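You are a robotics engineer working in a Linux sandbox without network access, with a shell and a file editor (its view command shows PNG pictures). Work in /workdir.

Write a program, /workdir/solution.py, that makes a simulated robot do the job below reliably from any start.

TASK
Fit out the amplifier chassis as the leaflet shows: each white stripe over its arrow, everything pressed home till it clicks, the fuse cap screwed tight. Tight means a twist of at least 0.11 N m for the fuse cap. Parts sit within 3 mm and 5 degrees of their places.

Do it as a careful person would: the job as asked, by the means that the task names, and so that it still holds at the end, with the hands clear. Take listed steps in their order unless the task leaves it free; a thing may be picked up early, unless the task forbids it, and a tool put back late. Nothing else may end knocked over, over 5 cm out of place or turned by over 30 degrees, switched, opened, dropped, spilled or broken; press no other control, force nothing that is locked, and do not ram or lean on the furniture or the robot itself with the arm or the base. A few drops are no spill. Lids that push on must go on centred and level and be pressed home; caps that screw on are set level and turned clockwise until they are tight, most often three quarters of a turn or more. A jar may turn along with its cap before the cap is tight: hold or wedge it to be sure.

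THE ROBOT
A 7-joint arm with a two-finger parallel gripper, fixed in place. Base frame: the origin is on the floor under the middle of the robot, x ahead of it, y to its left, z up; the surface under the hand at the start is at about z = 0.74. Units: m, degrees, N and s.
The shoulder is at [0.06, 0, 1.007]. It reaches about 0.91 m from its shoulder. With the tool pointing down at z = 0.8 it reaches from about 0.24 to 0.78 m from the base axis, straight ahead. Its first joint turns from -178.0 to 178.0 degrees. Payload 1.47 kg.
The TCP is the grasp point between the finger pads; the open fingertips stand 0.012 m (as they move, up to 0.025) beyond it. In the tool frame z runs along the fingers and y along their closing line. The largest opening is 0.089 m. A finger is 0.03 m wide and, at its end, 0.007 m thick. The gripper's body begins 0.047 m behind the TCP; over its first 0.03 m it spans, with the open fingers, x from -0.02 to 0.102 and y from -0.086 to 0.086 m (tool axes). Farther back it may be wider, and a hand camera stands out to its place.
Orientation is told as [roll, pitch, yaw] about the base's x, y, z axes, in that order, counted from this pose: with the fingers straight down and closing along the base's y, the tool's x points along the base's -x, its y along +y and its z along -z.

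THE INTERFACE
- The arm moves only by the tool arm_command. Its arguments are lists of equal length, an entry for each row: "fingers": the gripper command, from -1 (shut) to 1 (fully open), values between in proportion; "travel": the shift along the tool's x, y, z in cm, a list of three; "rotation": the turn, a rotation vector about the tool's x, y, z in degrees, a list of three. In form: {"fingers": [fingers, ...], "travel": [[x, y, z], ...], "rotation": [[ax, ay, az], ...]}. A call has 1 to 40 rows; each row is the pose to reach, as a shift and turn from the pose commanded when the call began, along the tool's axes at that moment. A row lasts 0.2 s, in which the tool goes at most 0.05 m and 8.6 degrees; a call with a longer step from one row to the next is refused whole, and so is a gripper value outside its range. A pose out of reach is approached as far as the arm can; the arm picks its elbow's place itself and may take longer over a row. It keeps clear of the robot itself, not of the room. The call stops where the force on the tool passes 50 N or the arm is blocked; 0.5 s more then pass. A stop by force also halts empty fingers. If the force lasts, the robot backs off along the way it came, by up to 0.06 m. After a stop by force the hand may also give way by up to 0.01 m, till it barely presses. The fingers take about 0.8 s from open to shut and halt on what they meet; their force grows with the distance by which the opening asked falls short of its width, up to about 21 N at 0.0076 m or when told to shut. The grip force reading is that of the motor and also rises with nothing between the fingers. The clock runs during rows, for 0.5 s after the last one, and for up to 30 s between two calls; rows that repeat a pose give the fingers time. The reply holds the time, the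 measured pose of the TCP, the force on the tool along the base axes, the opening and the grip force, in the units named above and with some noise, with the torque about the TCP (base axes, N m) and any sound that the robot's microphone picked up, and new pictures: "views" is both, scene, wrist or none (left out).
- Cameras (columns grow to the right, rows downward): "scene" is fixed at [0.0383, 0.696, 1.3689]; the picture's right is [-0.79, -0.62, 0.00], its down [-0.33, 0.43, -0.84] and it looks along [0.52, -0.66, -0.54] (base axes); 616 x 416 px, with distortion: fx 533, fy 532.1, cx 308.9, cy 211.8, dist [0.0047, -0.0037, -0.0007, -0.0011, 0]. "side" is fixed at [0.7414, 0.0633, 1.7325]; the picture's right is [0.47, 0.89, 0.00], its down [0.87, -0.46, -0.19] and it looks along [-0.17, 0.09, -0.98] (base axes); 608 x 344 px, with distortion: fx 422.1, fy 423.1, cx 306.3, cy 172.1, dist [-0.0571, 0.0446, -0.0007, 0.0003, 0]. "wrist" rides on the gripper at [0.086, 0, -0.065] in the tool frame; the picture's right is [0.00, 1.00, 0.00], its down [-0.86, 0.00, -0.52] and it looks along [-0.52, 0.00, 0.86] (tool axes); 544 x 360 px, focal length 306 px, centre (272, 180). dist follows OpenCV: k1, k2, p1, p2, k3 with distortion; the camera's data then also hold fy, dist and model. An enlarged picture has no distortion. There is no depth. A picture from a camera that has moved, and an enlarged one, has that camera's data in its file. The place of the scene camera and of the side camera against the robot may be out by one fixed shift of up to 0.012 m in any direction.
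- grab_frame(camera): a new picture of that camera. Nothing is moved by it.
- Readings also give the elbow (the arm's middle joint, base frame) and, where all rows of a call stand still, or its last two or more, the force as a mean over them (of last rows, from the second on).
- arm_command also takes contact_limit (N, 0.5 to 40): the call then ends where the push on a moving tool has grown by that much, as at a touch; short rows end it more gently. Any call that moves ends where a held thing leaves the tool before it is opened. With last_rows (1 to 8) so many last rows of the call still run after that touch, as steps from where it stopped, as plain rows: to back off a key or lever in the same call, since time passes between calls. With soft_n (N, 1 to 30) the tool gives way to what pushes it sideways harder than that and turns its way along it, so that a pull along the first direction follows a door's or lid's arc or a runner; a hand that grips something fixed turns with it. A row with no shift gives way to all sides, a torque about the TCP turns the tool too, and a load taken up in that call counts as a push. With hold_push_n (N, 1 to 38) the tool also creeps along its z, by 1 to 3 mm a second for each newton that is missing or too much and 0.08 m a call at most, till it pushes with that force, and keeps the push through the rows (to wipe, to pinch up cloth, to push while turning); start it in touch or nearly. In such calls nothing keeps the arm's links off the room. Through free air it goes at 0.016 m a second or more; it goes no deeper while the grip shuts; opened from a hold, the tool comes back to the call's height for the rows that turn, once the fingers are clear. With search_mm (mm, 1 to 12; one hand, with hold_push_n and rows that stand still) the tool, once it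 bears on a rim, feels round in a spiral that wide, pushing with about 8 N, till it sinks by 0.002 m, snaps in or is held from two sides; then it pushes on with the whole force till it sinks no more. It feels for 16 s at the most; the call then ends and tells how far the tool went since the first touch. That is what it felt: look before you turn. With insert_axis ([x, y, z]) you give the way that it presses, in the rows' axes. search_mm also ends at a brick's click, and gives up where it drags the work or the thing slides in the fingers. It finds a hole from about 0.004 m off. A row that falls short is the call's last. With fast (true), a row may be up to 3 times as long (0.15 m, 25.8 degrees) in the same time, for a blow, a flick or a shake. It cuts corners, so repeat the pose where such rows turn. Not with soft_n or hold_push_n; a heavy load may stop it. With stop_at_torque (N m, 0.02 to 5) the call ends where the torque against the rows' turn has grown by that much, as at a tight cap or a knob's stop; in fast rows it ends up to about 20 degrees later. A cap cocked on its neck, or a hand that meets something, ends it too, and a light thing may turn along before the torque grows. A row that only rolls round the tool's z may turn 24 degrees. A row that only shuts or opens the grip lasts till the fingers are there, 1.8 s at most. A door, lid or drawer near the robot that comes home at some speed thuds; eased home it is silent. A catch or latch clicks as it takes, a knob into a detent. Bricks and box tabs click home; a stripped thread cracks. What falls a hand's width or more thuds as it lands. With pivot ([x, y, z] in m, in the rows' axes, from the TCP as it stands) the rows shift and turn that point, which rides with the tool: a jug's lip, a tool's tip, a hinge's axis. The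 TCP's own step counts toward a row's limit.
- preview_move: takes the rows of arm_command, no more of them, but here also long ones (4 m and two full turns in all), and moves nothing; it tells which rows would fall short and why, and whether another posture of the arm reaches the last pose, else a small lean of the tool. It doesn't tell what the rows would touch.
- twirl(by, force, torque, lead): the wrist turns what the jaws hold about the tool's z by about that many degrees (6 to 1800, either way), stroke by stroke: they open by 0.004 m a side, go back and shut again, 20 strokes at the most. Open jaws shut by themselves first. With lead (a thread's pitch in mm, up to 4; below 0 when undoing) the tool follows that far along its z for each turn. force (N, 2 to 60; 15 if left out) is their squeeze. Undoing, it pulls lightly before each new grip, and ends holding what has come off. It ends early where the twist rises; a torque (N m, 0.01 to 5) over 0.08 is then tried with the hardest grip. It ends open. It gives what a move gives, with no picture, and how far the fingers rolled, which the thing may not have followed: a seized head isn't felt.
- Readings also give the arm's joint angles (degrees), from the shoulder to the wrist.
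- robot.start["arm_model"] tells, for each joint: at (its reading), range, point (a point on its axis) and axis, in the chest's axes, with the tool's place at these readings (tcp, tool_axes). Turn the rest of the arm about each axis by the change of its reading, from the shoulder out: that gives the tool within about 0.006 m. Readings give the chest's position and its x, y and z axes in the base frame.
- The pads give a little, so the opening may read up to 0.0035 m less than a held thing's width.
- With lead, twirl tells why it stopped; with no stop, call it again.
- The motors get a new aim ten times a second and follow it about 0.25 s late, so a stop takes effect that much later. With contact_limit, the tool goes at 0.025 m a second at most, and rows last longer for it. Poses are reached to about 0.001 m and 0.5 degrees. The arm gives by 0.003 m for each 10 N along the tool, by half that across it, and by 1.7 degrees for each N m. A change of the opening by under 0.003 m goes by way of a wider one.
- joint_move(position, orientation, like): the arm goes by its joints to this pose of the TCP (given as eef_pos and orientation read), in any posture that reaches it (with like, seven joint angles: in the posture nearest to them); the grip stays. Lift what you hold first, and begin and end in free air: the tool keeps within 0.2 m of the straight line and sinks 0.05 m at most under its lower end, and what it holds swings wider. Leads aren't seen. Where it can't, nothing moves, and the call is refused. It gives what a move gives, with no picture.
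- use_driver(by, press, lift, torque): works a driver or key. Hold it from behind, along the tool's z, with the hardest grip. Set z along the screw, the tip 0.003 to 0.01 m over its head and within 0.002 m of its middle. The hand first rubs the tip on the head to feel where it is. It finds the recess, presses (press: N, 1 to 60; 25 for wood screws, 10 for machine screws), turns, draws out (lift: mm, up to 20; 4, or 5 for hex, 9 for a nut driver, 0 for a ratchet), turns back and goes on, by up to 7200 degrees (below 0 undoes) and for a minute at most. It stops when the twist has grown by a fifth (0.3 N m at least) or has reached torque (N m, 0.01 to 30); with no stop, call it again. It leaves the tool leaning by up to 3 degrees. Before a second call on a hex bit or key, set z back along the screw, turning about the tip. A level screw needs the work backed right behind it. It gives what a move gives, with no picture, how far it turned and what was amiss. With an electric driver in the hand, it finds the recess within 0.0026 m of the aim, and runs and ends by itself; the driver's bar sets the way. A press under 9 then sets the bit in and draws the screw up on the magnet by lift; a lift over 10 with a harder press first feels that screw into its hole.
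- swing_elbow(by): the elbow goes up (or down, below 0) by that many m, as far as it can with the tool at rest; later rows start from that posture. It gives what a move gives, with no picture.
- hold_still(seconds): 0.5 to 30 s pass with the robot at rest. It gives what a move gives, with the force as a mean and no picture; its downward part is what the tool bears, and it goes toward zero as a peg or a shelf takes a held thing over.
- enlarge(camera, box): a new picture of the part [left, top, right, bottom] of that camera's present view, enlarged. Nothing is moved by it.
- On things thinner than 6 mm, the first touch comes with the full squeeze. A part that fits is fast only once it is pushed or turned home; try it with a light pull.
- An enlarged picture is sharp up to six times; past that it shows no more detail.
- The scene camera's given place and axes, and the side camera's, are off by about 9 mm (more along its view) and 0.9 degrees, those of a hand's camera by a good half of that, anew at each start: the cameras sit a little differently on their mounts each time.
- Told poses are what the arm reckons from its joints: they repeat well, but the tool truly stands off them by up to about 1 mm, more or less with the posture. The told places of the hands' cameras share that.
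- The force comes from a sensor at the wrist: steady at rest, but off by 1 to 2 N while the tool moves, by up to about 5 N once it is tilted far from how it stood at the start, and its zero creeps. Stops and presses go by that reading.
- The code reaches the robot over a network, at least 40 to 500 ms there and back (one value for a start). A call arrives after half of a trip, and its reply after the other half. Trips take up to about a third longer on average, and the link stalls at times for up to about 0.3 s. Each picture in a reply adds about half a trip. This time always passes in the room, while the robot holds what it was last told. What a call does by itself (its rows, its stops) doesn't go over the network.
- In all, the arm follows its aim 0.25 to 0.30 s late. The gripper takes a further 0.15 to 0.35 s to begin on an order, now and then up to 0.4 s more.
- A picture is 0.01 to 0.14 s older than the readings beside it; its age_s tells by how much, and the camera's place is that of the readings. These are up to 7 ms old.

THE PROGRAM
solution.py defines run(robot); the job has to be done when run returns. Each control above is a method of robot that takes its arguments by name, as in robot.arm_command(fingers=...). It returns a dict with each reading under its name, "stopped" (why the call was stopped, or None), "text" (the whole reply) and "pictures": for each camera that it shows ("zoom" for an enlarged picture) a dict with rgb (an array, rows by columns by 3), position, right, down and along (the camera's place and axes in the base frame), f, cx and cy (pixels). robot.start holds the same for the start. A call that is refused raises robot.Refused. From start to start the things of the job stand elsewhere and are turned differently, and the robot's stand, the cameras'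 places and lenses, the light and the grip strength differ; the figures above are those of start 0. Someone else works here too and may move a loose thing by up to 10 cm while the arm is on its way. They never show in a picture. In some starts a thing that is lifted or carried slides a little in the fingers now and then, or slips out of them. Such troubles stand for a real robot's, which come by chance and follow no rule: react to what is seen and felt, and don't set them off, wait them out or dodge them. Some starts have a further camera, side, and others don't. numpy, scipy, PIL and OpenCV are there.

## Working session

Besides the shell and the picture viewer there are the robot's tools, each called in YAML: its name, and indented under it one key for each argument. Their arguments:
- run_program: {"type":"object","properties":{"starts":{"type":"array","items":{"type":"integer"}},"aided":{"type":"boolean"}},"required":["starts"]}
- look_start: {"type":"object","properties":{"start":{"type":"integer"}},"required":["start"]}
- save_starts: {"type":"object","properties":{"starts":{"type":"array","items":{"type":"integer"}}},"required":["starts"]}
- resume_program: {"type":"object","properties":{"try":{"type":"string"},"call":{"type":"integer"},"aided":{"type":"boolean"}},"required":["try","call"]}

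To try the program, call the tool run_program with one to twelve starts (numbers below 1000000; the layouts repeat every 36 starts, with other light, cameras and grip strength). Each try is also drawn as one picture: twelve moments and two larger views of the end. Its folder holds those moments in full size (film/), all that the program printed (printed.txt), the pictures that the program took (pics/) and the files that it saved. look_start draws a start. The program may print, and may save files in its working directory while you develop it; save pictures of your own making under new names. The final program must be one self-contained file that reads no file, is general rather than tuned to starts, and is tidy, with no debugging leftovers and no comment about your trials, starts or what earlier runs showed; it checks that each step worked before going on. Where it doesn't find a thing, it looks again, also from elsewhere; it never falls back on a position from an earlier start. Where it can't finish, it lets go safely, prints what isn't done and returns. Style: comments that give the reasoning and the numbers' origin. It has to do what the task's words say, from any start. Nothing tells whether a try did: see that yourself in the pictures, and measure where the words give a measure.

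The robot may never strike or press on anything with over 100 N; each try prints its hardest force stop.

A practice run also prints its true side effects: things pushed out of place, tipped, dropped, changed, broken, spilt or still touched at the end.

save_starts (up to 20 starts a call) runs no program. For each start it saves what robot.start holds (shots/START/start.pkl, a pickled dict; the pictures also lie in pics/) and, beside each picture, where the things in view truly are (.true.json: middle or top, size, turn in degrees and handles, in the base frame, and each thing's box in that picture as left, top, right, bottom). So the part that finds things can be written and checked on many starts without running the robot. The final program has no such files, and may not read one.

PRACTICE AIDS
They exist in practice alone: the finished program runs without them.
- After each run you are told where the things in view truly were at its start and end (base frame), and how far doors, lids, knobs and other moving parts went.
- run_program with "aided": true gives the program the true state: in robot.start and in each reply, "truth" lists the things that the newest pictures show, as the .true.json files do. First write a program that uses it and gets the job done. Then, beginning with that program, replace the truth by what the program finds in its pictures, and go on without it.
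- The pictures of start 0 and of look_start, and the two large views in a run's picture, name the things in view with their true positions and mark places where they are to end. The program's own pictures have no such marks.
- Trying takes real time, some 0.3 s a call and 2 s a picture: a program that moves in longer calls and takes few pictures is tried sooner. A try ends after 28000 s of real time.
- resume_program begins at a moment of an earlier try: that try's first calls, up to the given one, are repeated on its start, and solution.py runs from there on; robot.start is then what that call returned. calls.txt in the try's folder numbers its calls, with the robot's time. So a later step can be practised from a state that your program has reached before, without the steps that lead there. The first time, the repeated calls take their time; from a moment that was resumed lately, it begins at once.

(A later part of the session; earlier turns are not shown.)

run_program:
  starts: [871,853,876,877,878,879,880,885,886,887,890,893]
  aided: true

```text
start 871: the program ran to its end; ended at 1036 s after 380 calls; force stops 0; side effects: none; picture: runs/036_start871/film.png
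truly, at the start (base frame, m): amplifier chassis middle [0.623, 0.351, 0.798], turned -37.0 degrees; fuse middle [0.375, 0.427, 0.759], turned 146.0 degrees; short valve middle [0.396, 0.2, 0.776], turned 23.0 degrees; short valve middle [0.217, 0.445, 0.776], turned -48.0 degrees; tall valve middle [0.378, 0.305, 0.756], turned 55.0 degrees; tall valve middle [0.553, 0.101, 0.756], turned -97.0 degrees; rectifier valve middle [0.283, 0.354, 0.756], turned -126.0 degrees; capacitor can middle [0.716, 0.038, 0.757], turned -31.0 degrees; valve shield middle [0.486, 0.253, 0.779], turned 32.0 degrees; fuse cap middle [0.52, 0.205, 0.752], turned -67.0 degrees
truly, at the end (base frame, m): amplifier chassis middle [0.623, 0.351, 0.798], turned -37.0 degrees; short valve middle [0.504, 0.401, 0.835], turned -36.0 degrees; short valve middle [0.556, 0.362, 0.835], turned -36.0 degrees; tall valve middle [0.652, 0.29, 0.846], turned -36.0 degrees; tall valve middle [0.604, 0.326, 0.846], turned -37.0 degrees; rectifier valve middle [0.7, 0.254, 0.841], turned -37.0 degrees; capacitor can middle [0.605, 0.425, 0.842], turned -36.0 degrees; valve shield middle [0.504, 0.401, 0.837], turned 116.0 degrees; fuse cap middle [0.552, 0.465, 0.823], turned 94.0 degrees; valve stand middle [0.73, 0.129, 0.749], turned -45.0 degrees; leaflet middle [0.793, 0.527, 0.873], turned -46.0 degrees
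calls 380 pics 111 cpu 136 []

start 853: the program ran to its end; ended at 1002 s after 401 calls; force stops 0; side effects: none; picture: runs/036_start853/film.png
truly, at the start (base frame, m): amplifier chassis middle [0.647, 0.301, 0.798], turned 142.0 degrees; fuse middle [0.372, 0.345, 0.759], turned 135.0 degrees; short valve middle [0.511, 0.175, 0.776], turned 49.0 degrees; short valve middle [0.469, 0.146, 0.776], turned 130.0 degrees; tall valve middle [0.364, 0.449, 0.756], turned -68.0 degrees; tall valve middle [0.849, 0.085, 0.755], turned -60.0 degrees; rectifier valve middle [0.406, 0.282, 0.756], turned -37.0 degrees; capacitor can middle [0.903, 0.204, 0.757], turned -158.0 degrees; valve shield middle [0.61, 0.111, 0.779], turned 57.0 degrees; fuse cap middle [0.587, 0.615, 0.752], turned -12.0 degrees
truly, at the end (base frame, m): amplifier chassis middle [0.647, 0.301, 0.798], turned 142.0 degrees; short valve middle [0.765, 0.25, 0.835], turned 143.0 degrees; short valve middle [0.713, 0.289, 0.835], turned 142.0 degrees; tall valve middle [0.666, 0.326, 0.846], turned 143.0 degrees; tall valve middle [0.618, 0.362, 0.846], turned 144.0 degrees; rectifier valve middle [0.57, 0.399, 0.841], turned 143.0 degrees; capacitor can middle [0.663, 0.227, 0.842], turned 143.0 degrees; valve shield middle [0.765, 0.25, 0.837], turned 34.0 degrees; fuse cap middle [0.716, 0.186, 0.823], turned 57.0 degrees; valve stand middle [0.443, 0.416, 0.749], turned -45.0 degrees; blue power plug middle [0.355, 0.575, 0.746], turned -45.0 degrees; leaflet middle [0.84, 0.471, 0.873], turned -46.0 degrees; blue power lead middle [0.258, 0.514, 0.742]; blue power plug middle [0.319, 0.611, 0.746], turned -45.0 degrees; red patch plug middle [0.274, 0.65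, 0.747], turned -45.0 degrees; valve stand middle [0.768, 0.083, 0.749], turned -47.0 degrees
calls 401 pics 113 cpu 142 []

start 876: the program ran to its end; ended at 940 s after 377 calls; force stops 0; side effects: none; picture: runs/036_start876/film.png
truly, at the start (base frame, m): amplifier chassis middle [0.533, 0.062, 0.798], turned -88.0 degrees; fuse middle [0.338, 0.303, 0.759], turned 103.0 degrees; short valve middle [0.368, -0.075, 0.776], turned 136.0 degrees; short valve middle [0.686, 0.326, 0.776], turned -68.0 degrees; tall valve middle [0.326, 0.213, 0.756], turned -120.0 degrees; tall valve middle [0.527, -0.18, 0.791], turned -99.0 degrees; rectifier valve middle [0.315, 0.389, 0.756], turned 17.0 degrees; capacitor can middle [0.302, 0.108, 0.757], turned 51.0 degrees; valve shield middle [0.395, 0.012, 0.779], turned -140.0 degrees; fuse cap middle [0.389, 0.114, 0.752], turned -100.0 degrees; valve stand middle [0.437, -0.179, 0.749], turned -91.0 degrees; red t-shirt middle [0.492, -0.513, 0.742], its own corners (two of the hem, then the upper outer ends) [[0.326, -0.745, 0.742], [0.659, -0.745, 0.742], [0.743, -0.399, 0.741], [0.24, -0.399, 0.743]], the middle of its top edge [0.492, -0.311, 0.742], 100% lying open; red t-shirt middle [0.528, -0.521, 0.746], its own corners (two of the hem, then the upper outer ends) [[0.349, -0.744, 0.748], [0.681, -0.761, 0.742], [0.784, -0.42, 0.742], [0.282, -0.395, 0.748]], the middle of its top edge [0.538, -0.319, 0.747], 100% lying open
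truly, at the end (base frame, m): amplifier chassis middle [0.532, 0.062, 0.798], turned -88.0 degrees; short valve middle [0.497, 0.186, 0.835], turned -88.0 degrees; short valve middle [0.499, 0.121, 0.835], turned -88.0 degrees; tall valve middle [0.504, 0.001, 0.846], turned -89.0 degrees; tall valve middle [0.501, 0.061, 0.846], turned -87.0 degrees; rectifier valve middle [0.506, -0.059, 0.841], turned -87.0 degrees; capacitor can middle [0.579, 0.122, 0.842], turned -89.0 degrees; valve shield middle [0.497, 0.186, 0.837], turned -109.0 degrees; fuse cap middle [0.577, 0.189, 0.823], turned -57.0 degrees; valve stand middle [0.437, -0.179, 0.749], turned -91.0 degrees; leaflet middle [0.762, 0.042, 0.873], turned -96.0 degrees
calls 377 pics 108 cpu 137 []

start 877: the program ran to its end; ended at 1072 s after 390 calls; force stops 0; side effects: none; picture: runs/036_start877/film.png
truly, at the start (base frame, m): amplifier chassis middle [0.515, -0.198, 0.798], turned -94.0 degrees; fuse middle [0.379, 0.072, 0.759], turned 87.0 degrees; short valve middle [0.336, -0.216, 0.776], turned -62.0 degrees; short valve middle [0.334, -0.005, 0.776], turned -100.0 degrees; tall valve middle [0.356, 0.136, 0.756], turned -94.0 degrees; tall valve middle [0.518, -0.524, 0.756], turned 175.0 degrees; rectifier valve middle [0.355, -0.129, 0.756], turned -66.0 degrees; capacitor can middle [0.267, -0.491, 0.757], turned 156.0 degrees; valve shield middle [0.346, -0.297, 0.779], turned -65.0 degrees; fuse cap middle [0.356, -0.052, 0.752], turned 8.0 degrees; valve stand middle [0.479, 0.066, 0.749], turned -93.0 degrees; blue power plug middle [0.508, 0.205, 0.746], turned -90.0 degrees; blue power lead middle [0.395, 0.231, 0.742]; blue power plug middle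 [0.508, 0.257, 0.746], turned -90.0 degrees; red patch plug middle [0.503, 0.316, 0.747], turned -90.0 degrees; red patch lead middle [0.377, 0.342, 0.743]
truly, at the end (base frame, m): amplifier chassis middle [0.515, -0.198, 0.798], turned -94.0 degrees; short valve middle [0.492, -0.071, 0.835], turned -94.0 degrees; short valve middle [0.488, -0.136, 0.835], turned -94.0 degrees; tall valve middle [0.48, -0.256, 0.846], turned -93.0 degrees; tall valve middle [0.484, -0.196, 0.846], turned -93.0 degrees; rectifier valve middle [0.477, -0.316, 0.841], turned -94.0 degrees; capacitor can middle [0.568, -0.143, 0.842], turned -94.0 degrees; valve shield middle [0.492, -0.071, 0.837], turned -39.0 degrees; fuse cap middle [0.572, -0.076, 0.823], turned 111.0 degrees; valve stand middle [0.44, -0.42, 0.749], turned -96.0 degrees; leaflet middle [0.734, -0.197, 0.873], turned -89.0 degrees
calls 390 pics 105 cpu 146 []

start 878: the program ran to its end; ended at 1055 s after 379 calls; force stops 0; side effects: none; picture: runs/036_start878/film.png
truly, at the start (base frame, m): amplifier chassis middle [0.504, 0.346, 0.798], turned -44.0 degrees; fuse middle [0.212, 0.393, 0.759], turned 136.0 degrees; short valve middle [0.465, 0.033, 0.776], turned 77.0 degrees; short valve middle [0.25, 0.563, 0.776], turned -117.0 degrees; tall valve middle [0.242, 0.324, 0.756], turned 115.0 degrees; tall valve middle [0.742, 0.204, 0.756], turned 16.0 degrees; rectifier valve middle [0.119, 0.424, 0.756], turned 62.0 degrees; capacitor can middle [0.272, 0.231, 0.757], turned -14.0 degrees; valve shield middle [0.458, 0.149, 0.779], turned 28.0 degrees; fuse cap middle [0.416, 0.192, 0.752], turned 84.0 degrees; valve stand middle [0.588, 0.129, 0.749], turned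 -45.0 degrees; leaflet middle [0.644, 0.543, 0.873], turned -38.0 degrees; valve stand middle [0.281, 0.465, 0.749], turned -44.0 degrees
truly, at the end (base frame, m): amplifier chassis middle [0.504, 0.346, 0.798], turned -44.0 degrees; short valve middle [0.393, 0.411, 0.835], turned -44.0 degrees; short valve middle [0.439, 0.365, 0.835], turned -44.0 degrees; tall valve middle [0.483, 0.324, 0.846], turned -44.0 degrees; tall valve middle [0.526, 0.282, 0.846], turned -43.0 degrees; rectifier valve middle [0.569, 0.241, 0.841], turned -44.0 degrees; capacitor can middle [0.496, 0.422, 0.842], turned -43.0 degrees; valve shield middle [0.393, 0.411, 0.837], turned -61.0 degrees; fuse cap middle [0.448, 0.468, 0.823], turned -9.0 degrees; valve stand middle [0.588, 0.129, 0.749], turned -45.0 degrees; leaflet middle [0.644, 0.543, 0.873], turned -38.0 degrees
calls 379 pics 106 cpu 138 []

start 879: the program ran to its end; ended at 1020 s after 396 calls; force stops 0; side effects: none; picture: runs/036_start879/film.png
truly, at the start (base frame, m): amplifier chassis middle [0.426, 0.424, 0.798], turned -46.0 degrees; fuse middle [0.112, 0.435, 0.759], turned 132.0 degrees; short valve middle [0.398, 0.239, 0.776], turned 123.0 degrees; short valve middle [0.025, 0.481, 0.776], turned 169.0 degrees; tall valve middle [0.153, 0.616, 0.756], turned 57.0 degrees; tall valve middle [0.664, 0.323, 0.756], turned -176.0 degrees; rectifier valve middle [0.083, 0.549, 0.756], turned -40.0 degrees; capacitor can middle [0.311, 0.218, 0.757], turned 48.0 degrees; valve shield middle [0.363, 0.295, 0.779], turned -16.0 degrees; fuse cap middle [0.239, 0.401, 0.752], turned -120.0 degrees; valve stand middle [0.186, 0.502, 0.749], turned -48.0 degrees; blue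 power lead middle [0.01, 0.62, 0.742]; blue power plug middle [0.108, 0.681, 0.746], turned -45.0 degrees; blue power plug middle [0.071, 0.718, 0.746], turned -45.0 degrees
truly, at the end (base frame, m): amplifier chassis middle [0.426, 0.424, 0.798], turned -46.0 degrees; short valve middle [0.362, 0.446, 0.835], turned -46.0 degrees; short valve middle [0.317, 0.493, 0.835], turned -46.0 degrees; tall valve middle [0.404, 0.403, 0.846], turned -46.0 degrees; tall valve middle [0.445, 0.36, 0.846], turned -46.0 degrees; rectifier valve middle [0.486, 0.316, 0.841], turned -47.0 degrees; capacitor can middle [0.421, 0.5, 0.842], turned -46.0 degrees; valve shield middle [0.317, 0.493, 0.837], turned 57.0 degrees; fuse cap middle [0.375, 0.549, 0.823], turned -180.0 degrees; valve stand middle [0.518, 0.199, 0.749], turned -45.0 degrees; leaflet middle [0.543, 0.655, 0.873], turned -50.0 degrees; valve stand middle [0.186, 0.502, 0.749], turned -48.0 degrees
calls 396 pics 109 cpu 139 []

start 880: the program ran to its end; ended at 1115 s after 419 calls; force stops 0; side effects: none; picture: runs/036_start880/film.png
truly, at the start (base frame, m): amplifier chassis middle [0.565, 0.181, 0.798], turned -90.0 degrees; fuse middle [0.462, 0.388, 0.759], turned 88.0 degrees; short valve middle [0.7, 0.077, 0.776], turned 151.0 degrees; short valve middle [0.766, 0.459, 0.776], turned -160.0 degrees; tall valve middle [0.722, 0.185, 0.756], turned 164.0 degrees; tall valve middle [0.719, -0.028, 0.756], turned -101.0 degrees; rectifier valve middle [0.449, 0.471, 0.756], turned -53.0 degrees; capacitor can middle [0.742, -0.146, 0.757], turned -163.0 degrees; valve shield middle [0.427, 0.044, 0.779], turned 120.0 degrees; fuse cap middle [0.444, 0.297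, 0.752], turned 138.0 degrees; valve stand middle [0.562, 0.385, 0.749], turned -92.0 degrees; blue power lead middle [0.495, 0.581, 0.742]; blue power plug middle [0.608, 0.555, 0.746], turned -90.0 degrees
truly, at the end (base frame, m): amplifier chassis middle [0.565, 0.181, 0.798], turned -90.0 degrees; short valve middle [0.534, 0.306, 0.835], turned -91.0 degrees; short valve middle [0.534, 0.241, 0.835], turned -89.0 degrees; tall valve middle [0.534, 0.181, 0.846], turned -90.0 degrees; tall valve middle [0.534, 0.121, 0.846], turned -90.0 degrees; rectifier valve middle [0.534, 0.061, 0.841], turned -90.0 degrees; capacitor can middle [0.614, 0.239, 0.842], turned -90.0 degrees; valve shield middle [0.534, 0.306, 0.837], turned 150.0 degrees; fuse cap middle [0.614, 0.306, 0.823], turned 102.0 degrees; valve stand middle [0.522, -0.076, 0.749], turned -84.0 degrees; leaflet middle [0.884, 0.118, 0.873], turned -92.0 degrees; valve stand middle [0.562, 0.385, 0.749], turned -92.0 degrees
calls 419 pics 113 cpu 144 []

start 885: the program ran to its end; ended at 1114 s after 391 calls; force stops 0; side effects: none; picture: runs/036_start885/film.png
truly, at the start (base frame, m): amplifier chassis middle [0.24, -0.539, 0.798], turned -130.0 degrees; fuse middle [0.278, -0.256, 0.759], turned 47.0 degrees; short valve middle [0.077, -0.319, 0.776], turned -39.0 degrees; short valve middle [0.211, -0.286, 0.776], turned -32.0 degrees; tall valve middle [0.088, -0.417, 0.756], turned -50.0 degrees; tall valve middle [-0.105, -0.5, 0.756], turned 122.0 degrees; rectifier valve middle [0.513, -0.373, 0.756], turned -121.0 degrees; capacitor can middle [0.007, -0.394, 0.757], turned -34.0 degrees; valve shield middle [0.166, -0.356, 0.779], turned -21.0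 degrees; fuse cap middle [0.126, -0.279, 0.752], turned -153.0 degrees; valve stand middle [0.351, -0.324, 0.749], turned -133.0 degrees; blue power lead middle [0.443, -0.116, 0.742]; blue power plug middle [0.504, -0.214, 0.746], turned -135.0 degrees; blue power plug middle [0.541, -0.177, 0.746], turned -135.0 degrees; red patch plug middle [0.579, -0.132, 0.747], turned -135.0 degrees; red patch lead middle [0.508, -0.025, 0.743]
truly, at the end (base frame, m): amplifier chassis middle [0.24, -0.539, 0.798], turned -130.0 degrees; short valve middle [0.296, -0.423, 0.835], turned -129.0 degrees; short valve middle [0.254, -0.473, 0.835], turned -130.0 degrees; tall valve middle [0.216, -0.519, 0.846], turned -129.0 degrees; tall valve middle [0.177, -0.565, 0.846], turned -130.0 degrees; rectifier valve middle [0.139, -0.611, 0.841], turned -130.0 degrees; capacitor can middle [0.315, -0.526, 0.842], turned -130.0 degrees; valve shield middle [0.296, -0.423, 0.837], turned 149.0 degrees; fuse cap middle [0.358, -0.474, 0.823], turned 10.0 degrees; valve stand middle [0.023, -0.624, 0.749], turned -135.0 degrees; leaflet middle [0.442, -0.709, 0.873], turned -136.0 degrees; red t-shirt middle [-0.192, -0.888, 0.742], its own corners (two of the hem, then the upper outer ends) [[-0.474, -0.934, 0.742], [-0.238, -1.17, 0.742], [0.067, -0.984, 0.741], [-0.289, -0.628, 0.743]], the middle of its top edge [-0.049, -0.745, 0.742], 100% lying open
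calls 391 pics 108 cpu 136 []

start 886: the program ran to its end; ended at 976 s after 383 calls; force stops 0; side effects: none; picture: runs/036_start886/film.png
truly, at the start (base frame, m): amplifier chassis middle [0.472, 0.432, 0.798], turned -47.0 degrees; fuse middle [0.226, 0.486, 0.759], turned 142.0 degrees; short valve middle [0.459, 0.202, 0.776], turned 62.0 degrees; short valve middle [0.175, 0.4, 0.776], turned 65.0 degrees; tall valve middle [0.264, 0.363, 0.756], turned 160.0 degrees; tall valve middle [0.753, 0.372, 0.756], turned 45.0 degrees; rectifier valve middle [0.328, 0.269, 0.756], turned 174.0 degrees; capacitor can middle [0.772, 0.244, 0.757], turned -67.0 degrees; valve shield middle [0.405, 0.147, 0.779], turned -39.0 degrees; fuse cap middle [0.256, 0.639, 0.752], turned -43.0 degrees; valve stand middle [0.287, 0.565, 0.749], turned -38.0 degrees; blue power lead middle [0.081, 0.62, 0.742]; blue power plug middle [0.179, 0.681, 0.746], turned -45.0 degrees; blue power plug middle [0.142, 0.718, 0.746], turned -45.0 degrees
truly, at the end (base frame, m): amplifier chassis middle [0.471, 0.432, 0.798], turned -47.0 degrees; short valve middle [0.364, 0.502, 0.835], turned -48.0 degrees; short valve middle [0.408, 0.454, 0.835], turned -47.0 degrees; tall valve middle [0.449, 0.41, 0.846], turned -47.0 degrees; tall valve middle [0.49, 0.366, 0.846], turned -47.0 degrees; rectifier valve middle [0.53, 0.322, 0.841], turned -47.0 degrees; capacitor can middle [0.468, 0.507, 0.842], turned -47.0 degrees; valve shield middle [0.364, 0.502, 0.837], turned 33.0 degrees; fuse cap middle [0.422, 0.556, 0.823], turned 37.0 degrees; valve stand middle [0.588, 0.199, 0.749], turned -45.0 degrees; leaflet middle [0.654, 0.601, 0.873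], turned -40.0 degrees; valve stand middle [0.287, 0.566, 0.749], turned -38.0 degrees
calls 383 pics 109 cpu 144 []

start 887: the program ran to its end; ended at 1156 s after 460 calls; force stops 0; side effects: none; picture: runs/036_start887/film.png
truly, at the start (base frame, m): amplifier chassis middle [0.562, 0.401, 0.798], turned -46.0 degrees; short valve middle [0.494, 0.285, 0.776], turned 21.0 degrees; short valve middle [0.359, 0.294, 0.776], turned 97.0 degrees; tall valve middle [0.172, 0.507, 0.756], turned 7.0 degrees; tall valve middle [0.824, 0.289, 0.756], turned 15.0 degrees; rectifier valve middle [0.293, 0.364, 0.756], turned -44.0 degrees; capacitor can middle [0.538, 0.199, 0.757], turned -71.0 degrees; valve shield middle [0.407, 0.21, 0.779], turned -96.0 degrees; fuse cap middle [0.312, 0.605, 0.752], turned -51.0 degrees; valve stand middle [0.659, 0.199, 0.749], turned -45.0 degrees
truly, at the end (base frame, m): amplifier chassis middle [0.562, 0.401, 0.798], turned -46.0 degrees; short valve middle [0.453, 0.47, 0.835], turned -47.0 degrees; short valve middle [0.498, 0.423, 0.835], turned -47.0 degrees; tall valve middle [0.581, 0.336, 0.846], turned -47.0 degrees; tall valve middle [0.539, 0.38, 0.846], turned -47.0 degrees; rectifier valve middle [0.622, 0.293, 0.841], turned -47.0 degrees; capacitor can middle [0.557, 0.477, 0.842], turned -46.0 degrees; valve shield middle [0.453, 0.47, 0.837], turned -22.0 degrees; fuse cap middle [0.511, 0.525, 0.823], turned 173.0 degrees; valve stand middle [0.659, 0.199, 0.749], turned -45.0 degrees; leaflet middle [0.682, 0.573, 0.873], turned -46.0 degrees
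calls 460 pics 144 cpu 213 ['235:the shield has moved']

start 890: the program ran to its end; ended at 1107 s after 456 calls; force stops 0; side effects: none; picture: runs/036_start890/film.png
truly, at the start (base frame, m): amplifier chassis middle [0.643, -0.032, 0.798], turned -93.0 degrees; fuse middle [0.457, 0.181, 0.759], turned 90.0 degrees; short valve middle [0.725, -0.265, 0.776], turned -168.0 degrees; short valve middle [0.786, 0.223, 0.776], turned 130.0 degrees; tall valve middle [0.378, 0.172, 0.756], turned -169.0 degrees; tall valve middle [0.601, -0.218, 0.78], turned 73.0 degrees; rectifier valve middle [0.471, 0.072, 0.756], turned 121.0 degrees; capacitor can middle [0.44, -0.178, 0.757], turned 113.0 degrees; valve shield middle [0.5, -0.013, 0.779], turned 171.0 degrees; fuse cap middle [0.417, -0.051, 0.752], turned 79.0 degrees; valve stand middle [0.557, -0.275, 0.749], turned -90.0 degrees
truly, at the end (base frame, m): amplifier chassis middle [0.643, -0.032, 0.798], turned -93.0 degrees; short valve middle [0.618, 0.095, 0.835], turned -93.0 degrees; short valve middle [0.615, 0.03, 0.835], turned -94.0 degrees; tall valve middle [0.612, -0.03, 0.846], turned -93.0 degrees; tall valve middle [0.609, -0.09, 0.846], turned -93.0 degrees; rectifier valve middle [0.607, -0.15, 0.841], turned -93.0 degrees; capacitor can middle [0.695, 0.024, 0.842], turned -93.0 degrees; valve shield middle [0.618, 0.095, 0.837], turned -11.0 degrees; fuse cap middle [0.698, 0.091, 0.823], turned -24.0 degrees; valve stand middle [0.557, -0.275, 0.749], turned -90.0 degrees; leaflet middle [0.884, -0.043, 0.873], turned -97.0 degrees; valve stand middle [0.557, 0.181, 0.749], turned -90.0 degrees
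calls 456 pics 143 cpu 208 ['253:the tall valve is not where it was thought to be']

start 893: the program ran to its end; ended at 1225 s after 457 calls; force stops 0; side effects: none; picture: runs/036_start893/film.png
truly, at the start (base frame, m): amplifier chassis middle [0.321, -0.535, 0.798], turned -136.0 degrees; fuse middle [0.343, -0.234, 0.759], turned 61.0 degrees; short valve middle [0.036, -0.644, 0.776], turned -136.0 degrees; short valve middle [0.506, -0.536, 0.776], turned 46.0 degrees; tall valve middle [0.343, -0.293, 0.755], turned -118.0 degrees; tall valve middle [0.122, -0.514, 0.756], turned 175.0 degrees; rectifier valve middle [0.258, -0.371, 0.756], turned 98.0 degrees; capacitor can middle [0.341, -0.695, 0.757], turned 159.0 degrees; valve shield middle [-0.004, -0.553, 0.779], turned 136.0 degrees; fuse cap middle [0.251, -0.263, 0.752], turned -117.0 degrees; valve stand middle [0.129, -0.659, 0.749], turned -135.0 degrees
truly, at the end (base frame, m): amplifier chassis middle [0.319, -0.537, 0.798], turned -136.0 degrees; short valve middle [0.341, -0.473, 0.835], turned -136.0 degrees; short valve middle [0.388, -0.428, 0.835], turned -136.0 degrees; tall valve middle [0.298, -0.515, 0.846], turned -136.0 degrees; tall valve middle [0.255, -0.557, 0.846], turned -136.0 degrees; rectifier valve middle [0.211, -0.598, 0.841], turned -136.0 degrees; capacitor can middle [0.395, -0.532, 0.842], turned -136.0 degrees; valve shield middle [0.388, -0.428, 0.837], turned 120.0 degrees; fuse cap middle [0.443, -0.486, 0.823], turned -50.0 degrees; valve stand middle [0.432, -0.282, 0.749], turned -119.0 degrees; leaflet middle [0.574, -0.697, 0.873], turned -142.0 degrees; blue power plug middle [0.61, -0.25, 0.746], turned -135.0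 degrees
calls 457 pics 126 cpu 178 []
```

```bash
cd /workdir && wc -l src/*.py && cat mk.sh && cat src/a_base.py src/b_model.py src/c_view.py
```

```text
   120 src/a_base.py
   162 src/b_model.py
   156 src/c_view.py
   253 src/d_part.py
    86 src/d_relief.py
   185 src/e_arm.py
   312 src/f_plan.py
   191 src/g_bench.py
   522 src/h_job.py
  1987 total
#!/bin/bash
# solution.py = all of src + optional experiment files
cd /workdir; cat src/*.py "$@" > /workdir/solution.py
import functools
import itertools
import re

import cv2
import numpy as np
from scipy import ndimage
from scipy.optimize import least_squares
from scipy.spatial import KDTree
from scipy.spatial.transform import Rotation

TABLE = 0.74
UP = np.array([0.0, 0.0, 1.0])


# ---------------------------------------------------------------- geometry

def unit(v):
    v = np.asarray(v, float)
    return v / np.maximum(np.linalg.norm(v, axis=-1, keepdims=True), 1e-12)


def pose(position=(0, 0, 0), turn=(0, 0, 0)):
    """A 4 x 4 pose, or a stack of them, from a position and a rotation vector in degrees."""
    position, turn = np.broadcast_arrays(np.array(position, float), np.array(turn, float))
    T = np.tile(np.eye(4), turn.shape[:-1] + (1, 1))
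    T[..., :3, :3] = Rotation.from_rotvec(np.radians(turn).reshape(-1, 3)).as_matrix().reshape(turn.shape + (3,))
    T[..., :3, 3] = position
    return T


def spin(degrees):
    return pose(turn=np.multiply.outer(degrees, UP))


def frame(origin, z, x=(0.8, 0.6, 0.01)):
    """The pose with this origin and z axis whose x axis is nearest to x."""
    z = unit(z)
    y = unit(np.cross(z, x))
    T = np.eye(4)
    T[:3] = np.c_[np.cross(y, z), y, z, origin]
    return T


def turn_of(T):
    return Rotation.from_matrix(T[..., :3, :3]).as_rotvec(degrees=True)


def apply(T, points):
    """The points as seen from outside the pose T; a stack of poses gives a stack of point sets."""
    points = np.asarray(points)
    if T.ndim == 2:
        return points @ T[:3, :3].T + T[:3, 3]
    return points @ T[:, :3, :3].transpose(0, 2, 1) + T[:, None, :3, 3]


def raised(T, height):
    return pose(np.multiply.outer(height, UP)) @ T


def heading(degrees):
    angle = np.radians(degrees)
    return np.stack([np.cos(angle), np.sin(angle), 0 * angle], -1)


def bearing(v):
    return np.degrees(np.arctan2(v[..., 1], v[..., 0]))


def tilt_of(T):
    """The angle between a pose's z axis and straight up."""
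    return np.degrees(np.arccos(np.clip(T[..., 2, 2], -1, 1)))


def wrap(degrees):
    return (degrees + 180) % 360 - 180


def circle(radius, z, count=32):
    return radius * heading(np.arange(count) * 360 / count) + z * UP


def corners(low, high):
    return np.array(list(itertools.product(*zip(low, high))))


def box_skin(box, step):
    """Points at most this far apart on all faces of a box, given by its low and high corner."""
    sides = [np.linspace(low, high, int((high - low) / step) + 2) for low, high in zip(*box)]
    points = np.stack(np.meshgrid(*sides), -1).reshape(-1, 3)
    return points[((points == box[0]) | (points == box[1])).any(1)]


def box_distance(where, box, points):
    local = apply(inv(where), points)
    return norm(local - np.clip(local, *box), axis=-1)


def lattice(half_x, half_y, step):
    """A level grid of points round the origin: rows along y, columns along x."""
    x, y = np.meshgrid(*(np.arange(-round(h / step), round(h / step) + 1) * step for h in (half_x, half_y)))
    return np.stack([x, y, 0 * x], -1)


def ramp(value, zero, one):
    return np.clip((value - zero) / (one - zero), 0, 1)


def vertex(before, at, after):
    """Where the parabola through three neighbouring values peaks, in steps from the middle one."""
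    return np.clip(0.5 * (before - after) / np.minimum(before - 2 * at + after, -1e-9), -0.5, 0.5)


def best_of(entries):
    """The entry whose first item is greatest."""
    return max(entries, key=lambda entry: entry[0])


inv = np.linalg.inv
norm = np.linalg.norm


# ---------------------------------------------------------------- the hand

# The hand camera in the tool frame: at the told place, looking 31 degrees in towards the fingers.
CAMERA = frame((0.086, 0, -0.065), (-0.5156, 0, 0.8568), (0, 1, 0))
FULL_OPENING = 0.089
PAD_HALF, PAD_BACK = 0.016, -0.017


def fingertip(opening):
    """How far the fingertips stand beyond the TCP; the fingers swing on links, so it varies."""
    return np.interp(opening, (0, 0.015, 0.032, 0.045, 0.06, 0.089), (0.0238, 0.025, 0.0246, 0.023, 0.0204, 0.0115))


def finger_boxes(opening):
    """Both fingers as boxes (low corner, high corner) in the tool frame: tip, shank and knuckle."""
    y, tip = opening / 2, fingertip(opening)
    one = [((-PAD_HALF, y, tip - 0.009), (PAD_HALF, y + 0.007, tip)),
           ((-PAD_HALF, y, tip - 0.042), (PAD_HALF, y + 0.0135, tip - 0.009)),
           ((-PAD_HALF, y + 0.003, tip - 0.058), (PAD_HALF, y + 0.018, tip - 0.040))]
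    return one + [((low[0], -high[1], low[2]), (high[0], -low[1], high[2])) for low, high in one]


def hand_points(opening):
    """Points all over the hand. All but the fingers is taken a few millimetres larger than it measures."""
    body = [((-0.027, -0.056, -0.075), (0.027, 0.056, -0.046)),  # the palm
            ((-0.040, -0.056, -0.160), (0.040, 0.056, -0.075)),
            ((-0.061, -0.030, -0.124), (-0.040, 0.030, -0.078)),  # the plug on its back
            ((0.067, -0.018, -0.103), (0.113, 0.018, -0.057)),  # the camera and its bracket
            ((0.040, -0.014, -0.135), (0.075, 0.014, -0.088))]
    wrist = ((-0.048, -0.048, -0.29), (0.048, 0.048, -0.16))
    # Each finger hangs on links that run out to a corner and from there back to the body.
    corner = [np.interp(opening, (0, 0.032, 0.06, 0.089), way) for way in ((0.06, 0.072, 0.082, 0.091),
                                                                          (-0.04, -0.046, -0.056, -0.068))]
    link = np.vstack([np.linspace((opening / 2 + 0.018, -0.022), corner, 8), np.linspace(corner, (0.06, -0.11), 6)])
    links = [[(x, side * y, z) for y, z in link] for x in (-0.013, 0, 0.013) for side in (-1, 1)]
    return np.vstack([box_skin(box, 0.008) for box in finger_boxes(opening)] + [box_skin(box, 0.018) for box in body]
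                     + [box_skin(wrist, 0.03)] + links)


# ---------------------------------------------------------------- the work

# The chassis frame: origin on the table under its middle, x to the right as seen from the knobs, y to the
# back. All sizes here were measured by triangulation with the hand camera. Every arrow points along -y.
SOCKET_TOP = 0.072
SOCKETS = np.array([(x, y, SOCKET_TOP) for x, y in
                    [(-0.058, 0.04), (-0.125, -0.04), (-0.06, -0.04), (0, -0.04), (0.06, -0.04), (0.12, -0.04)]])
HOLDER = np.array([-0.125, 0.04, 0.0775])
CHASSIS_BOXES = [((-0.16, -0.082, 0), (0.16, 0.078, 0.055)),  # the case
                 ((-0.092, -0.097, 0), (0.023, -0.082, 0.04)),  # its knobs
                 ((-0.006, 0.016, 0), (0.046, 0.072, 0.102)),  # the two transformers
                 ((0.072, 0.010, 0), (0.146, 0.075, 0.116))]
CHASSIS_BOXES += [((x - 0.016, y - 0.016, 0), (x + 0.016, y + 0.016, z)) for x, y, z in SOCKETS]
CHASSIS_BOXES += [(HOLDER * (1, 1, 0) - (0.009, 0.009, 0), HOLDER + (0.009, 0.009, 0))]

# The smaller transformer, 52 by 54 mm, stands about over the centre of mass and serves as a handle.
HANDLE, HANDLE_WIDTH = np.array([0.02, 0.044, 0.074]), 0.055

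# The frame of a wooden stand is in its top face, with y along it.
STAND_HALF, STAND_TOP = (0.027, 0.135), 0.018
STAND_BOX = ((-STAND_HALF[0], -STAND_HALF[1], -STAND_TOP), (*STAND_HALF, 0))


class Kind:
    """A kind of part. All are round about their z axis, with the origin at the foot.

    bands: from the foot up, each a colour and its outline as (height, radius) pairs in mm.
    top: the colour seen from above, and the radii (mm) of the flat circles there.
    grip: the stretch of heights (mm) that the pads may hold.
    stripe: a stretch of heights (mm) over which it bears a white stripe, which is then on its +x side.
    """

    def __init__(self, name, bands, top, grip, stripe=()):
        self.name, self.keyed, self.grip, self.stripe = name, bool(stripe), np.array(grip) / 1000, np.array(stripe) / 1000
        self.bands = [(colour, np.array(outline) / 1000) for colour, outline in bands]
        self.top, *self.discs = top[0], *(radius / 1000 for radius in top[1:])
        self.profile = np.vstack([outline for _, outline in self.bands])
        self.length, self.radius = self.profile.max(0)
        self.width = 2 * self.radius
        # The edges that show in a picture are the silhouettes of these point sets.
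        shapes = [outline[:2] if colour == "pins" else outline for colour, outline in self.bands]
        shapes += [[(self.length, radius)] for radius in self.discs]
        self.shapes = [np.vstack([circle(r, z, 48) for z, r in outline]) for outline in shapes]

    def radius_at(self, height):
        return np.interp(height, *self.profile.T, left=0, right=0)

    def middle(self, where):
        return apply(where, self.length / 2 * UP)

    def both_ways(self, where):
        """This pose, and the same turned end for end."""
        return where, where @ pose(self.length * UP, (180, 0, 0))

    def distance(self, where, points):
        """How far points are outside the cylinder round the part."""
        local = apply(inv(where), points)
        sideways, along = norm(local[..., :2], axis=-1) - self.radius, abs(local[..., 2] - self.length / 2) - self.length / 2
        return np.hypot(np.maximum(sideways, 0), np.maximum(along, 0))

    def skin(self, step):
        """Points about this far apart all over the part, ends included."""
        rings = [(z, self.radius_at(z)) for z in np.linspace(0, self.length, int(self.length / step) + 2)]
        rings += [(z, r) for z, end in self.profile[[0, -1]] for r in np.arange(0, end, step)]
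        return np.vstack([circle(r, z, int(2 * np.pi * r / step) + 2) for z, r in rings])

    def foot_height(self, tilt):
        """How high the foot is over a level surface on which the part rests at this tilt."""
        return (self.profile @ (-np.cos(np.radians(tilt)), np.sin(np.radians(tilt)))).max()


def valve(name, colour, length, radius):
    glass = [(31.5, radius), (length - 10, radius), (length - 6, radius - 1.3)]
    dome = [glass[-1], (length - 3, 0.7 * radius), (length - 1, 0.42 * radius), (length, 1)]
    bands = [PINS, (colour, BASE), ("glass", glass), ("mirror", dome)]
    return Kind(name, bands, ("dome",), (14, length - 9), (16, 28))


PINS = ("pins", [(0, 4), (3.9, 4), (4, 10), (13.5, 10)])
BASE, PIN_LENGTH = [(13.5, 16), (31.5, 16)], 0.0135
FUSE = Kind("fuse", [("mirror", [(0, 3.2), (6, 3.2)]), ("white", [(6, 3), (26, 3)]), ("mirror", [(26, 3.2), (32, 3.2)])],
            ("metal", 3.2), (20, 32))
CAP = Kind("fuse cap", [("shade", [(0, 12.5), (24.5, 12.5)])], ("slate", 12.5), (6, 24.5))
CAPACITOR = Kind("capacitor", [PINS, ("blue", BASE), ("blue", [(31.5, 17), (84, 17)])], ("metal", 15.2), (14, 83),
                 (36, 76))
SHORT = valve("short valve", "red", 71.3, 14.5)
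TALL = valve("tall valve", "black", 93.3, 15)
RECTIFIER = valve("rectifier", "yellow", 83.3, 15)
SHIELD = Kind("shield", [("mirror", [(0, 20.3), (77, 20.3)])], ("steel", 20, 8), (25, 77))


def fixture(name, box, holes, radius):
    """A box with round marks on it. It is fitted to pictures like a part that consists of its edges alone."""
    kind = Kind(name, [("wood", [(0, 11)])], ("wood",), (0, 0))
    kind.holes = np.array(holes)
    kind.shapes = [corners(*box), corners(*box)[1::2]] + list(circle(radius, 0, 48) + kind.holes[:, None])
    return kind


CHASSIS = fixture("chassis", CHASSIS_BOXES[0], SOCKETS, 0.016)
# One stand is divided into three places, the other into four, of which the last is a small hole for the fuse.
PLAIN_STAND = fixture("stand", STAND_BOX, np.outer((-0.09, 0, 0.09), (0, 1, 0)), 0.011)
FUSE_STAND = fixture("stand", STAND_BOX, np.outer((-0.1005, -0.0335, 0.0335), (0, 1, 0)), 0.011)
FUSE_IN_STAND = pose((0, 0.1005, -0.015))

# Colours as ranges of brightness, greenness and warmth (see tones) relative to the mat. They cover 95 % of what
# each surface was measured to show under warm, cool, bright and dim light.
COLOURS = {"red": ((-1.6, 0.7), (-2, -0.25), (0.5, 3)),
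           "yellow": ((-1, 1.1), (0.12, 2), (0.85, 3)),
           "blue": ((-1, 0.8), (-0.4, -0.03), (-3, -0.4)),
           "black": ((-2.5, 0.15), (-0.2, -0.075), (-0.05, 0.2)),
           "sheen": ((-1.5, 0), (-0.1, 0.04), (0.2, 0.85)),  # black that mirrors the wood of a stand
           "shade": ((-3, -0.7), (-0.2, 0.05), (-0.1, 0.3)),
           "slate": ((-0.8, 0.45), (-0.2, -0.085), (0, 0.12)),
           "glass": ((-0.05, 0.55), (-0.16, -0.065), (0.03, 0.25)),
           "dome": ((-0.9, 0.8), (-0.2, -0.1), (-0.4, 0.05)),
           "steel": ((0.3, 2), (-0.2, -0.07), (-0.3, 0.25)),
           "metal": ((-0.5, 2), (-0.2, -0.07), (-0.3, 0.3)),
           "white": ((0.4, 2), (-0.15, -0.06), (-0.1, 0.26)),
           "wood": ((-0.6, 1.2), (-0.07, 0.12), (0.42, 0.8)),
           "mat": ((-1.5, 0.4), (-0.035, 0.08), (-0.12, 0.12))}


# ---------------------------------------------------------------- pictures

class View:
    """A picture with its camera. Pixels that show the robot's own fingers are marked unknown (NaN)."""

    def __init__(self, picture, mount=np.eye(4), balance=(0, 1), opening=None):
        self.told = np.eye(4)
        self.told[:3] = np.column_stack([picture[key] for key in ("right", "down", "along", "position")])
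        self.pose = self.told @ mount
        self.focal = picture["f"]
        self.centre = np.array([picture["cx"], picture["cy"]]) - 0.5
        self.rgb = picture["rgb"].astype(np.float32)
        # What lies below the floor is unknown too: the end of a part that is sunk in a hole.
        self.balance, self.tones, self.floor = balance, None, 0.0
        for low, high in [] if opening is None else finger_boxes(opening):
            # The allowance is for the camera's uncertain seat; the pads' inner faces get less of it.
            box = corners(np.subtract(low, (0.003, 0.0015, 0.003)), np.add(high, (0.003, 0.0015, 0.003)))
            self.hide(apply(self.told @ inv(CAMERA), box))

    def hide(self, points):
        """Marks all that lies behind a convex body as unknown."""
        mask = np.zeros(self.rgb.shape[:2], np.uint8)
        cv2.fillConvexPoly(mask, cv2.convexHull(self.project(points).round().astype(np.int32)), 1)
        self.rgb[mask > 0], self.tones = np.nan, None

    @property
    def eye(self):
        return self.pose[:3, 3]

    def project(self, points):
        local = (points - self.eye) @ self.pose[:3, :3]
        return self.centre + self.focal * local[..., :2] / np.maximum(local[..., 2:], 0.01)

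    def rays(self, pixels):
        """The rays through these pixels, each of unit depth."""
        flat = (pixels - self.centre) / self.focal
        return flat @ self.pose[:3, :2].T + self.pose[:3, 2]

    def at(self, points, image=None):
        """What the picture, or a layer made from it, shows at these points of the room."""
        return sample(self.rgb if image is None else image, np.where(points[..., 2:] > self.floor, self.project(points), -9))

    def sees(self, point, margin=0.0):
        return np.isfinite(self.at(point + circle(margin, 0, 6))).all()


def sample(image, pixels):
    flat = np.clip(pixels.reshape(-1, 2), -9, 9000).astype(np.float32)
    # OpenCV takes no more than 32767 places in a row, so they are folded into rows of 1024.
    folded = np.resize(flat, (len(flat) // 1024 + 1, 1024, 2))
    values = cv2.remap(image, folded, None, cv2.INTER_LINEAR, borderValue=(np.nan,) * 4)
    return values.reshape((-1,) + image.shape[2:])[:len(flat)].reshape(pixels.shape[:-1] + image.shape[2:])


def known_mean(values, weights=1.0, axis=0, doubt=1e-6):
    """The weighted mean of the known values; doubt is the weight of an extra zero."""
    weights = np.isfinite(values) * weights
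    return (np.nan_to_num(values) * weights).sum(axis) / (weights.sum(axis) + doubt)


def peaks(score, apart, count):
    """Rows and columns of the highest local maxima."""
    top = np.argwhere((score == ndimage.maximum_filter(score, apart)) & (score > 0))
    return top[np.argsort(-score[tuple(top.T)])[:count]]


# ---------------------------------------------------------------- the chassis

def socket_face(points):
    """Brightness of a socket's top, in its own frame: eight pin holes and the keyed middle hole on white."""
    def outside(centre, radius):
        return ramp(norm(points[..., :2] - centre[:2], axis=-1), radius - 0.0004, radius + 0.0004)

    face = outside(np.zeros(2), 0.0043) * outside(np.array([0, -0.0042]), 0.0013)
    for pin in 0.0087 * heading(22.5 + 45 * np.arange(8)):
        face = face * outside(pin, 0.0014)
    return face.astype(np.float32)


def spot_chassis(view):
    """The chassis pose that best explains a picture's white discs, and how well (0 to 1).

    The picture is laid flat at the height of the sockets, so only the true chassis has their pattern at
    its true size; the drawings on the leaflet do not.
    """
    step = 0.003
    grid = lattice(0.6, 0.9, step) + (0.4, 0, TABLE + SOCKET_TOP)
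    light = np.log(view.at(grid).mean(-1) + 10)
    radius = norm(lattice(0.027, 0.027, step), axis=-1)

    def ring(inner, outer):
        kernel = ((radius >= inner) & (radius <= outer)).astype(np.float32)
        blind = cv2.filter2D(np.isnan(light).astype(np.float32), -1, kernel) > 0.5
        return np.where(blind, np.nan, cv2.filter2D(np.nan_to_num(light), -1, kernel / kernel.sum()))

    face = ring(0.006, 0.015)
    disc = np.nan_to_num(ramp(face - ring(0.020, 0.027), 0.1, 0.55) * ramp(face - ring(0, 0.0035), -0.1, 0.1))
    disc = cv2.dilate(disc.astype(np.float32), np.ones((2, 2))) * 0.5 + disc * 0.5
    found = grid[tuple(peaks(disc, 7, 40).T)]
    best = (0.0, np.eye(4))
    # Any two discs may be any two sockets; the other four then say whether that is so.
    for a, b in itertools.permutations(found, 2):
        for p, q in itertools.combinations(SOCKETS, 2):
            if abs(norm(b - a) - norm(q - p)) < 0.008:
                guess = pose((a + b) / 2) @ spin(bearing(b - a) - bearing(q - p)) @ pose(-(p + q) / 2)
                score = known_mean(sample(disc, (apply(guess, SOCKETS) - grid[0, 0])[:, :2] / step), doubt=0.01)
                best = best_of([best, (score, guess)])
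    return best


def sight_socket(view, socket, reach):
    """The pixel at which an empty socket's middle is seen, within reach of its expected pose; or None."""
    step, half = 0.0004, 0.0128
    patch = view.at(apply(socket, lattice(half + reach, half + reach, step))).mean(-1)
    if np.isnan(patch).mean() > 0.2:
        return None
    inner = lattice(half, half, step)
    mask = (norm(inner, axis=-1) < half + 0.002).astype(np.float32)
    fit = np.nan_to_num(cv2.matchTemplate(np.nan_to_num(patch), socket_face(inner), cv2.TM_CCOEFF_NORMED, mask=mask),
                        posinf=0, neginf=0)
    i, j = np.unravel_index(fit.argmax(), fit.shape)
    if fit[i, j] < 0.65 or not 0 < min(i, j) <= max(i, j) < len(fit) - 1:
        return None
    shift = np.array([j + vertex(*fit[i, j - 1:j + 2]), i + vertex(*fit[i - 1:i + 2, j])]) - len(fit) // 2
    return view.project(apply(socket, np.r_[shift * step, 0]))


def calibrate(views, chassis):
    """The chassis pose and the hand camera's true seat, from the sockets as seen from several sides.

    Returns them with the number of sightings that agree to half a millimetre.
    """
    mount, agreed = np.eye(4), 0
    for reach in (0.016, 0.003):
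        seen = [(view, socket, sight_socket(view, chassis @ pose(socket), reach))
                for view in views for socket in SOCKETS]
        seen = [entry for entry in seen if entry[2] is not None]
        if len(seen) < 8:
            break

        def misfit(x):
            for view in views:
                view.pose = view.told @ pose(x[3:6] / 1000, x[6:])
            moved = chassis @ pose((*x[:2] / 1000, 0), x[2] * UP)
            errors = [(view.project(apply(moved, socket)) - pixel) / view.focal * norm(view.eye - moved[:3, 3])
                      for view, socket, pixel in seen]
            # In mm. Weak ties keep the camera's seat near what is told of it.
            return np.r_[np.ravel(errors) * 1000, x[3:6] * 0.02, x[6:] * 0.1]

        fit = least_squares(misfit, np.r_[np.zeros(3), mount[:3, 3] * 1000, turn_of(mount)], loss="soft_l1", f_scale=0.3)
        agreed = int((norm(misfit(fit.x)[:-6].reshape(-1, 2), axis=1) < 0.5).sum())
        chassis = chassis @ pose((*fit.x[:2] / 1000, 0), fit.x[2] * UP)
        mount = pose(fit.x[3:6] / 1000, fit.x[6:])
    return chassis, mount, agreed
```

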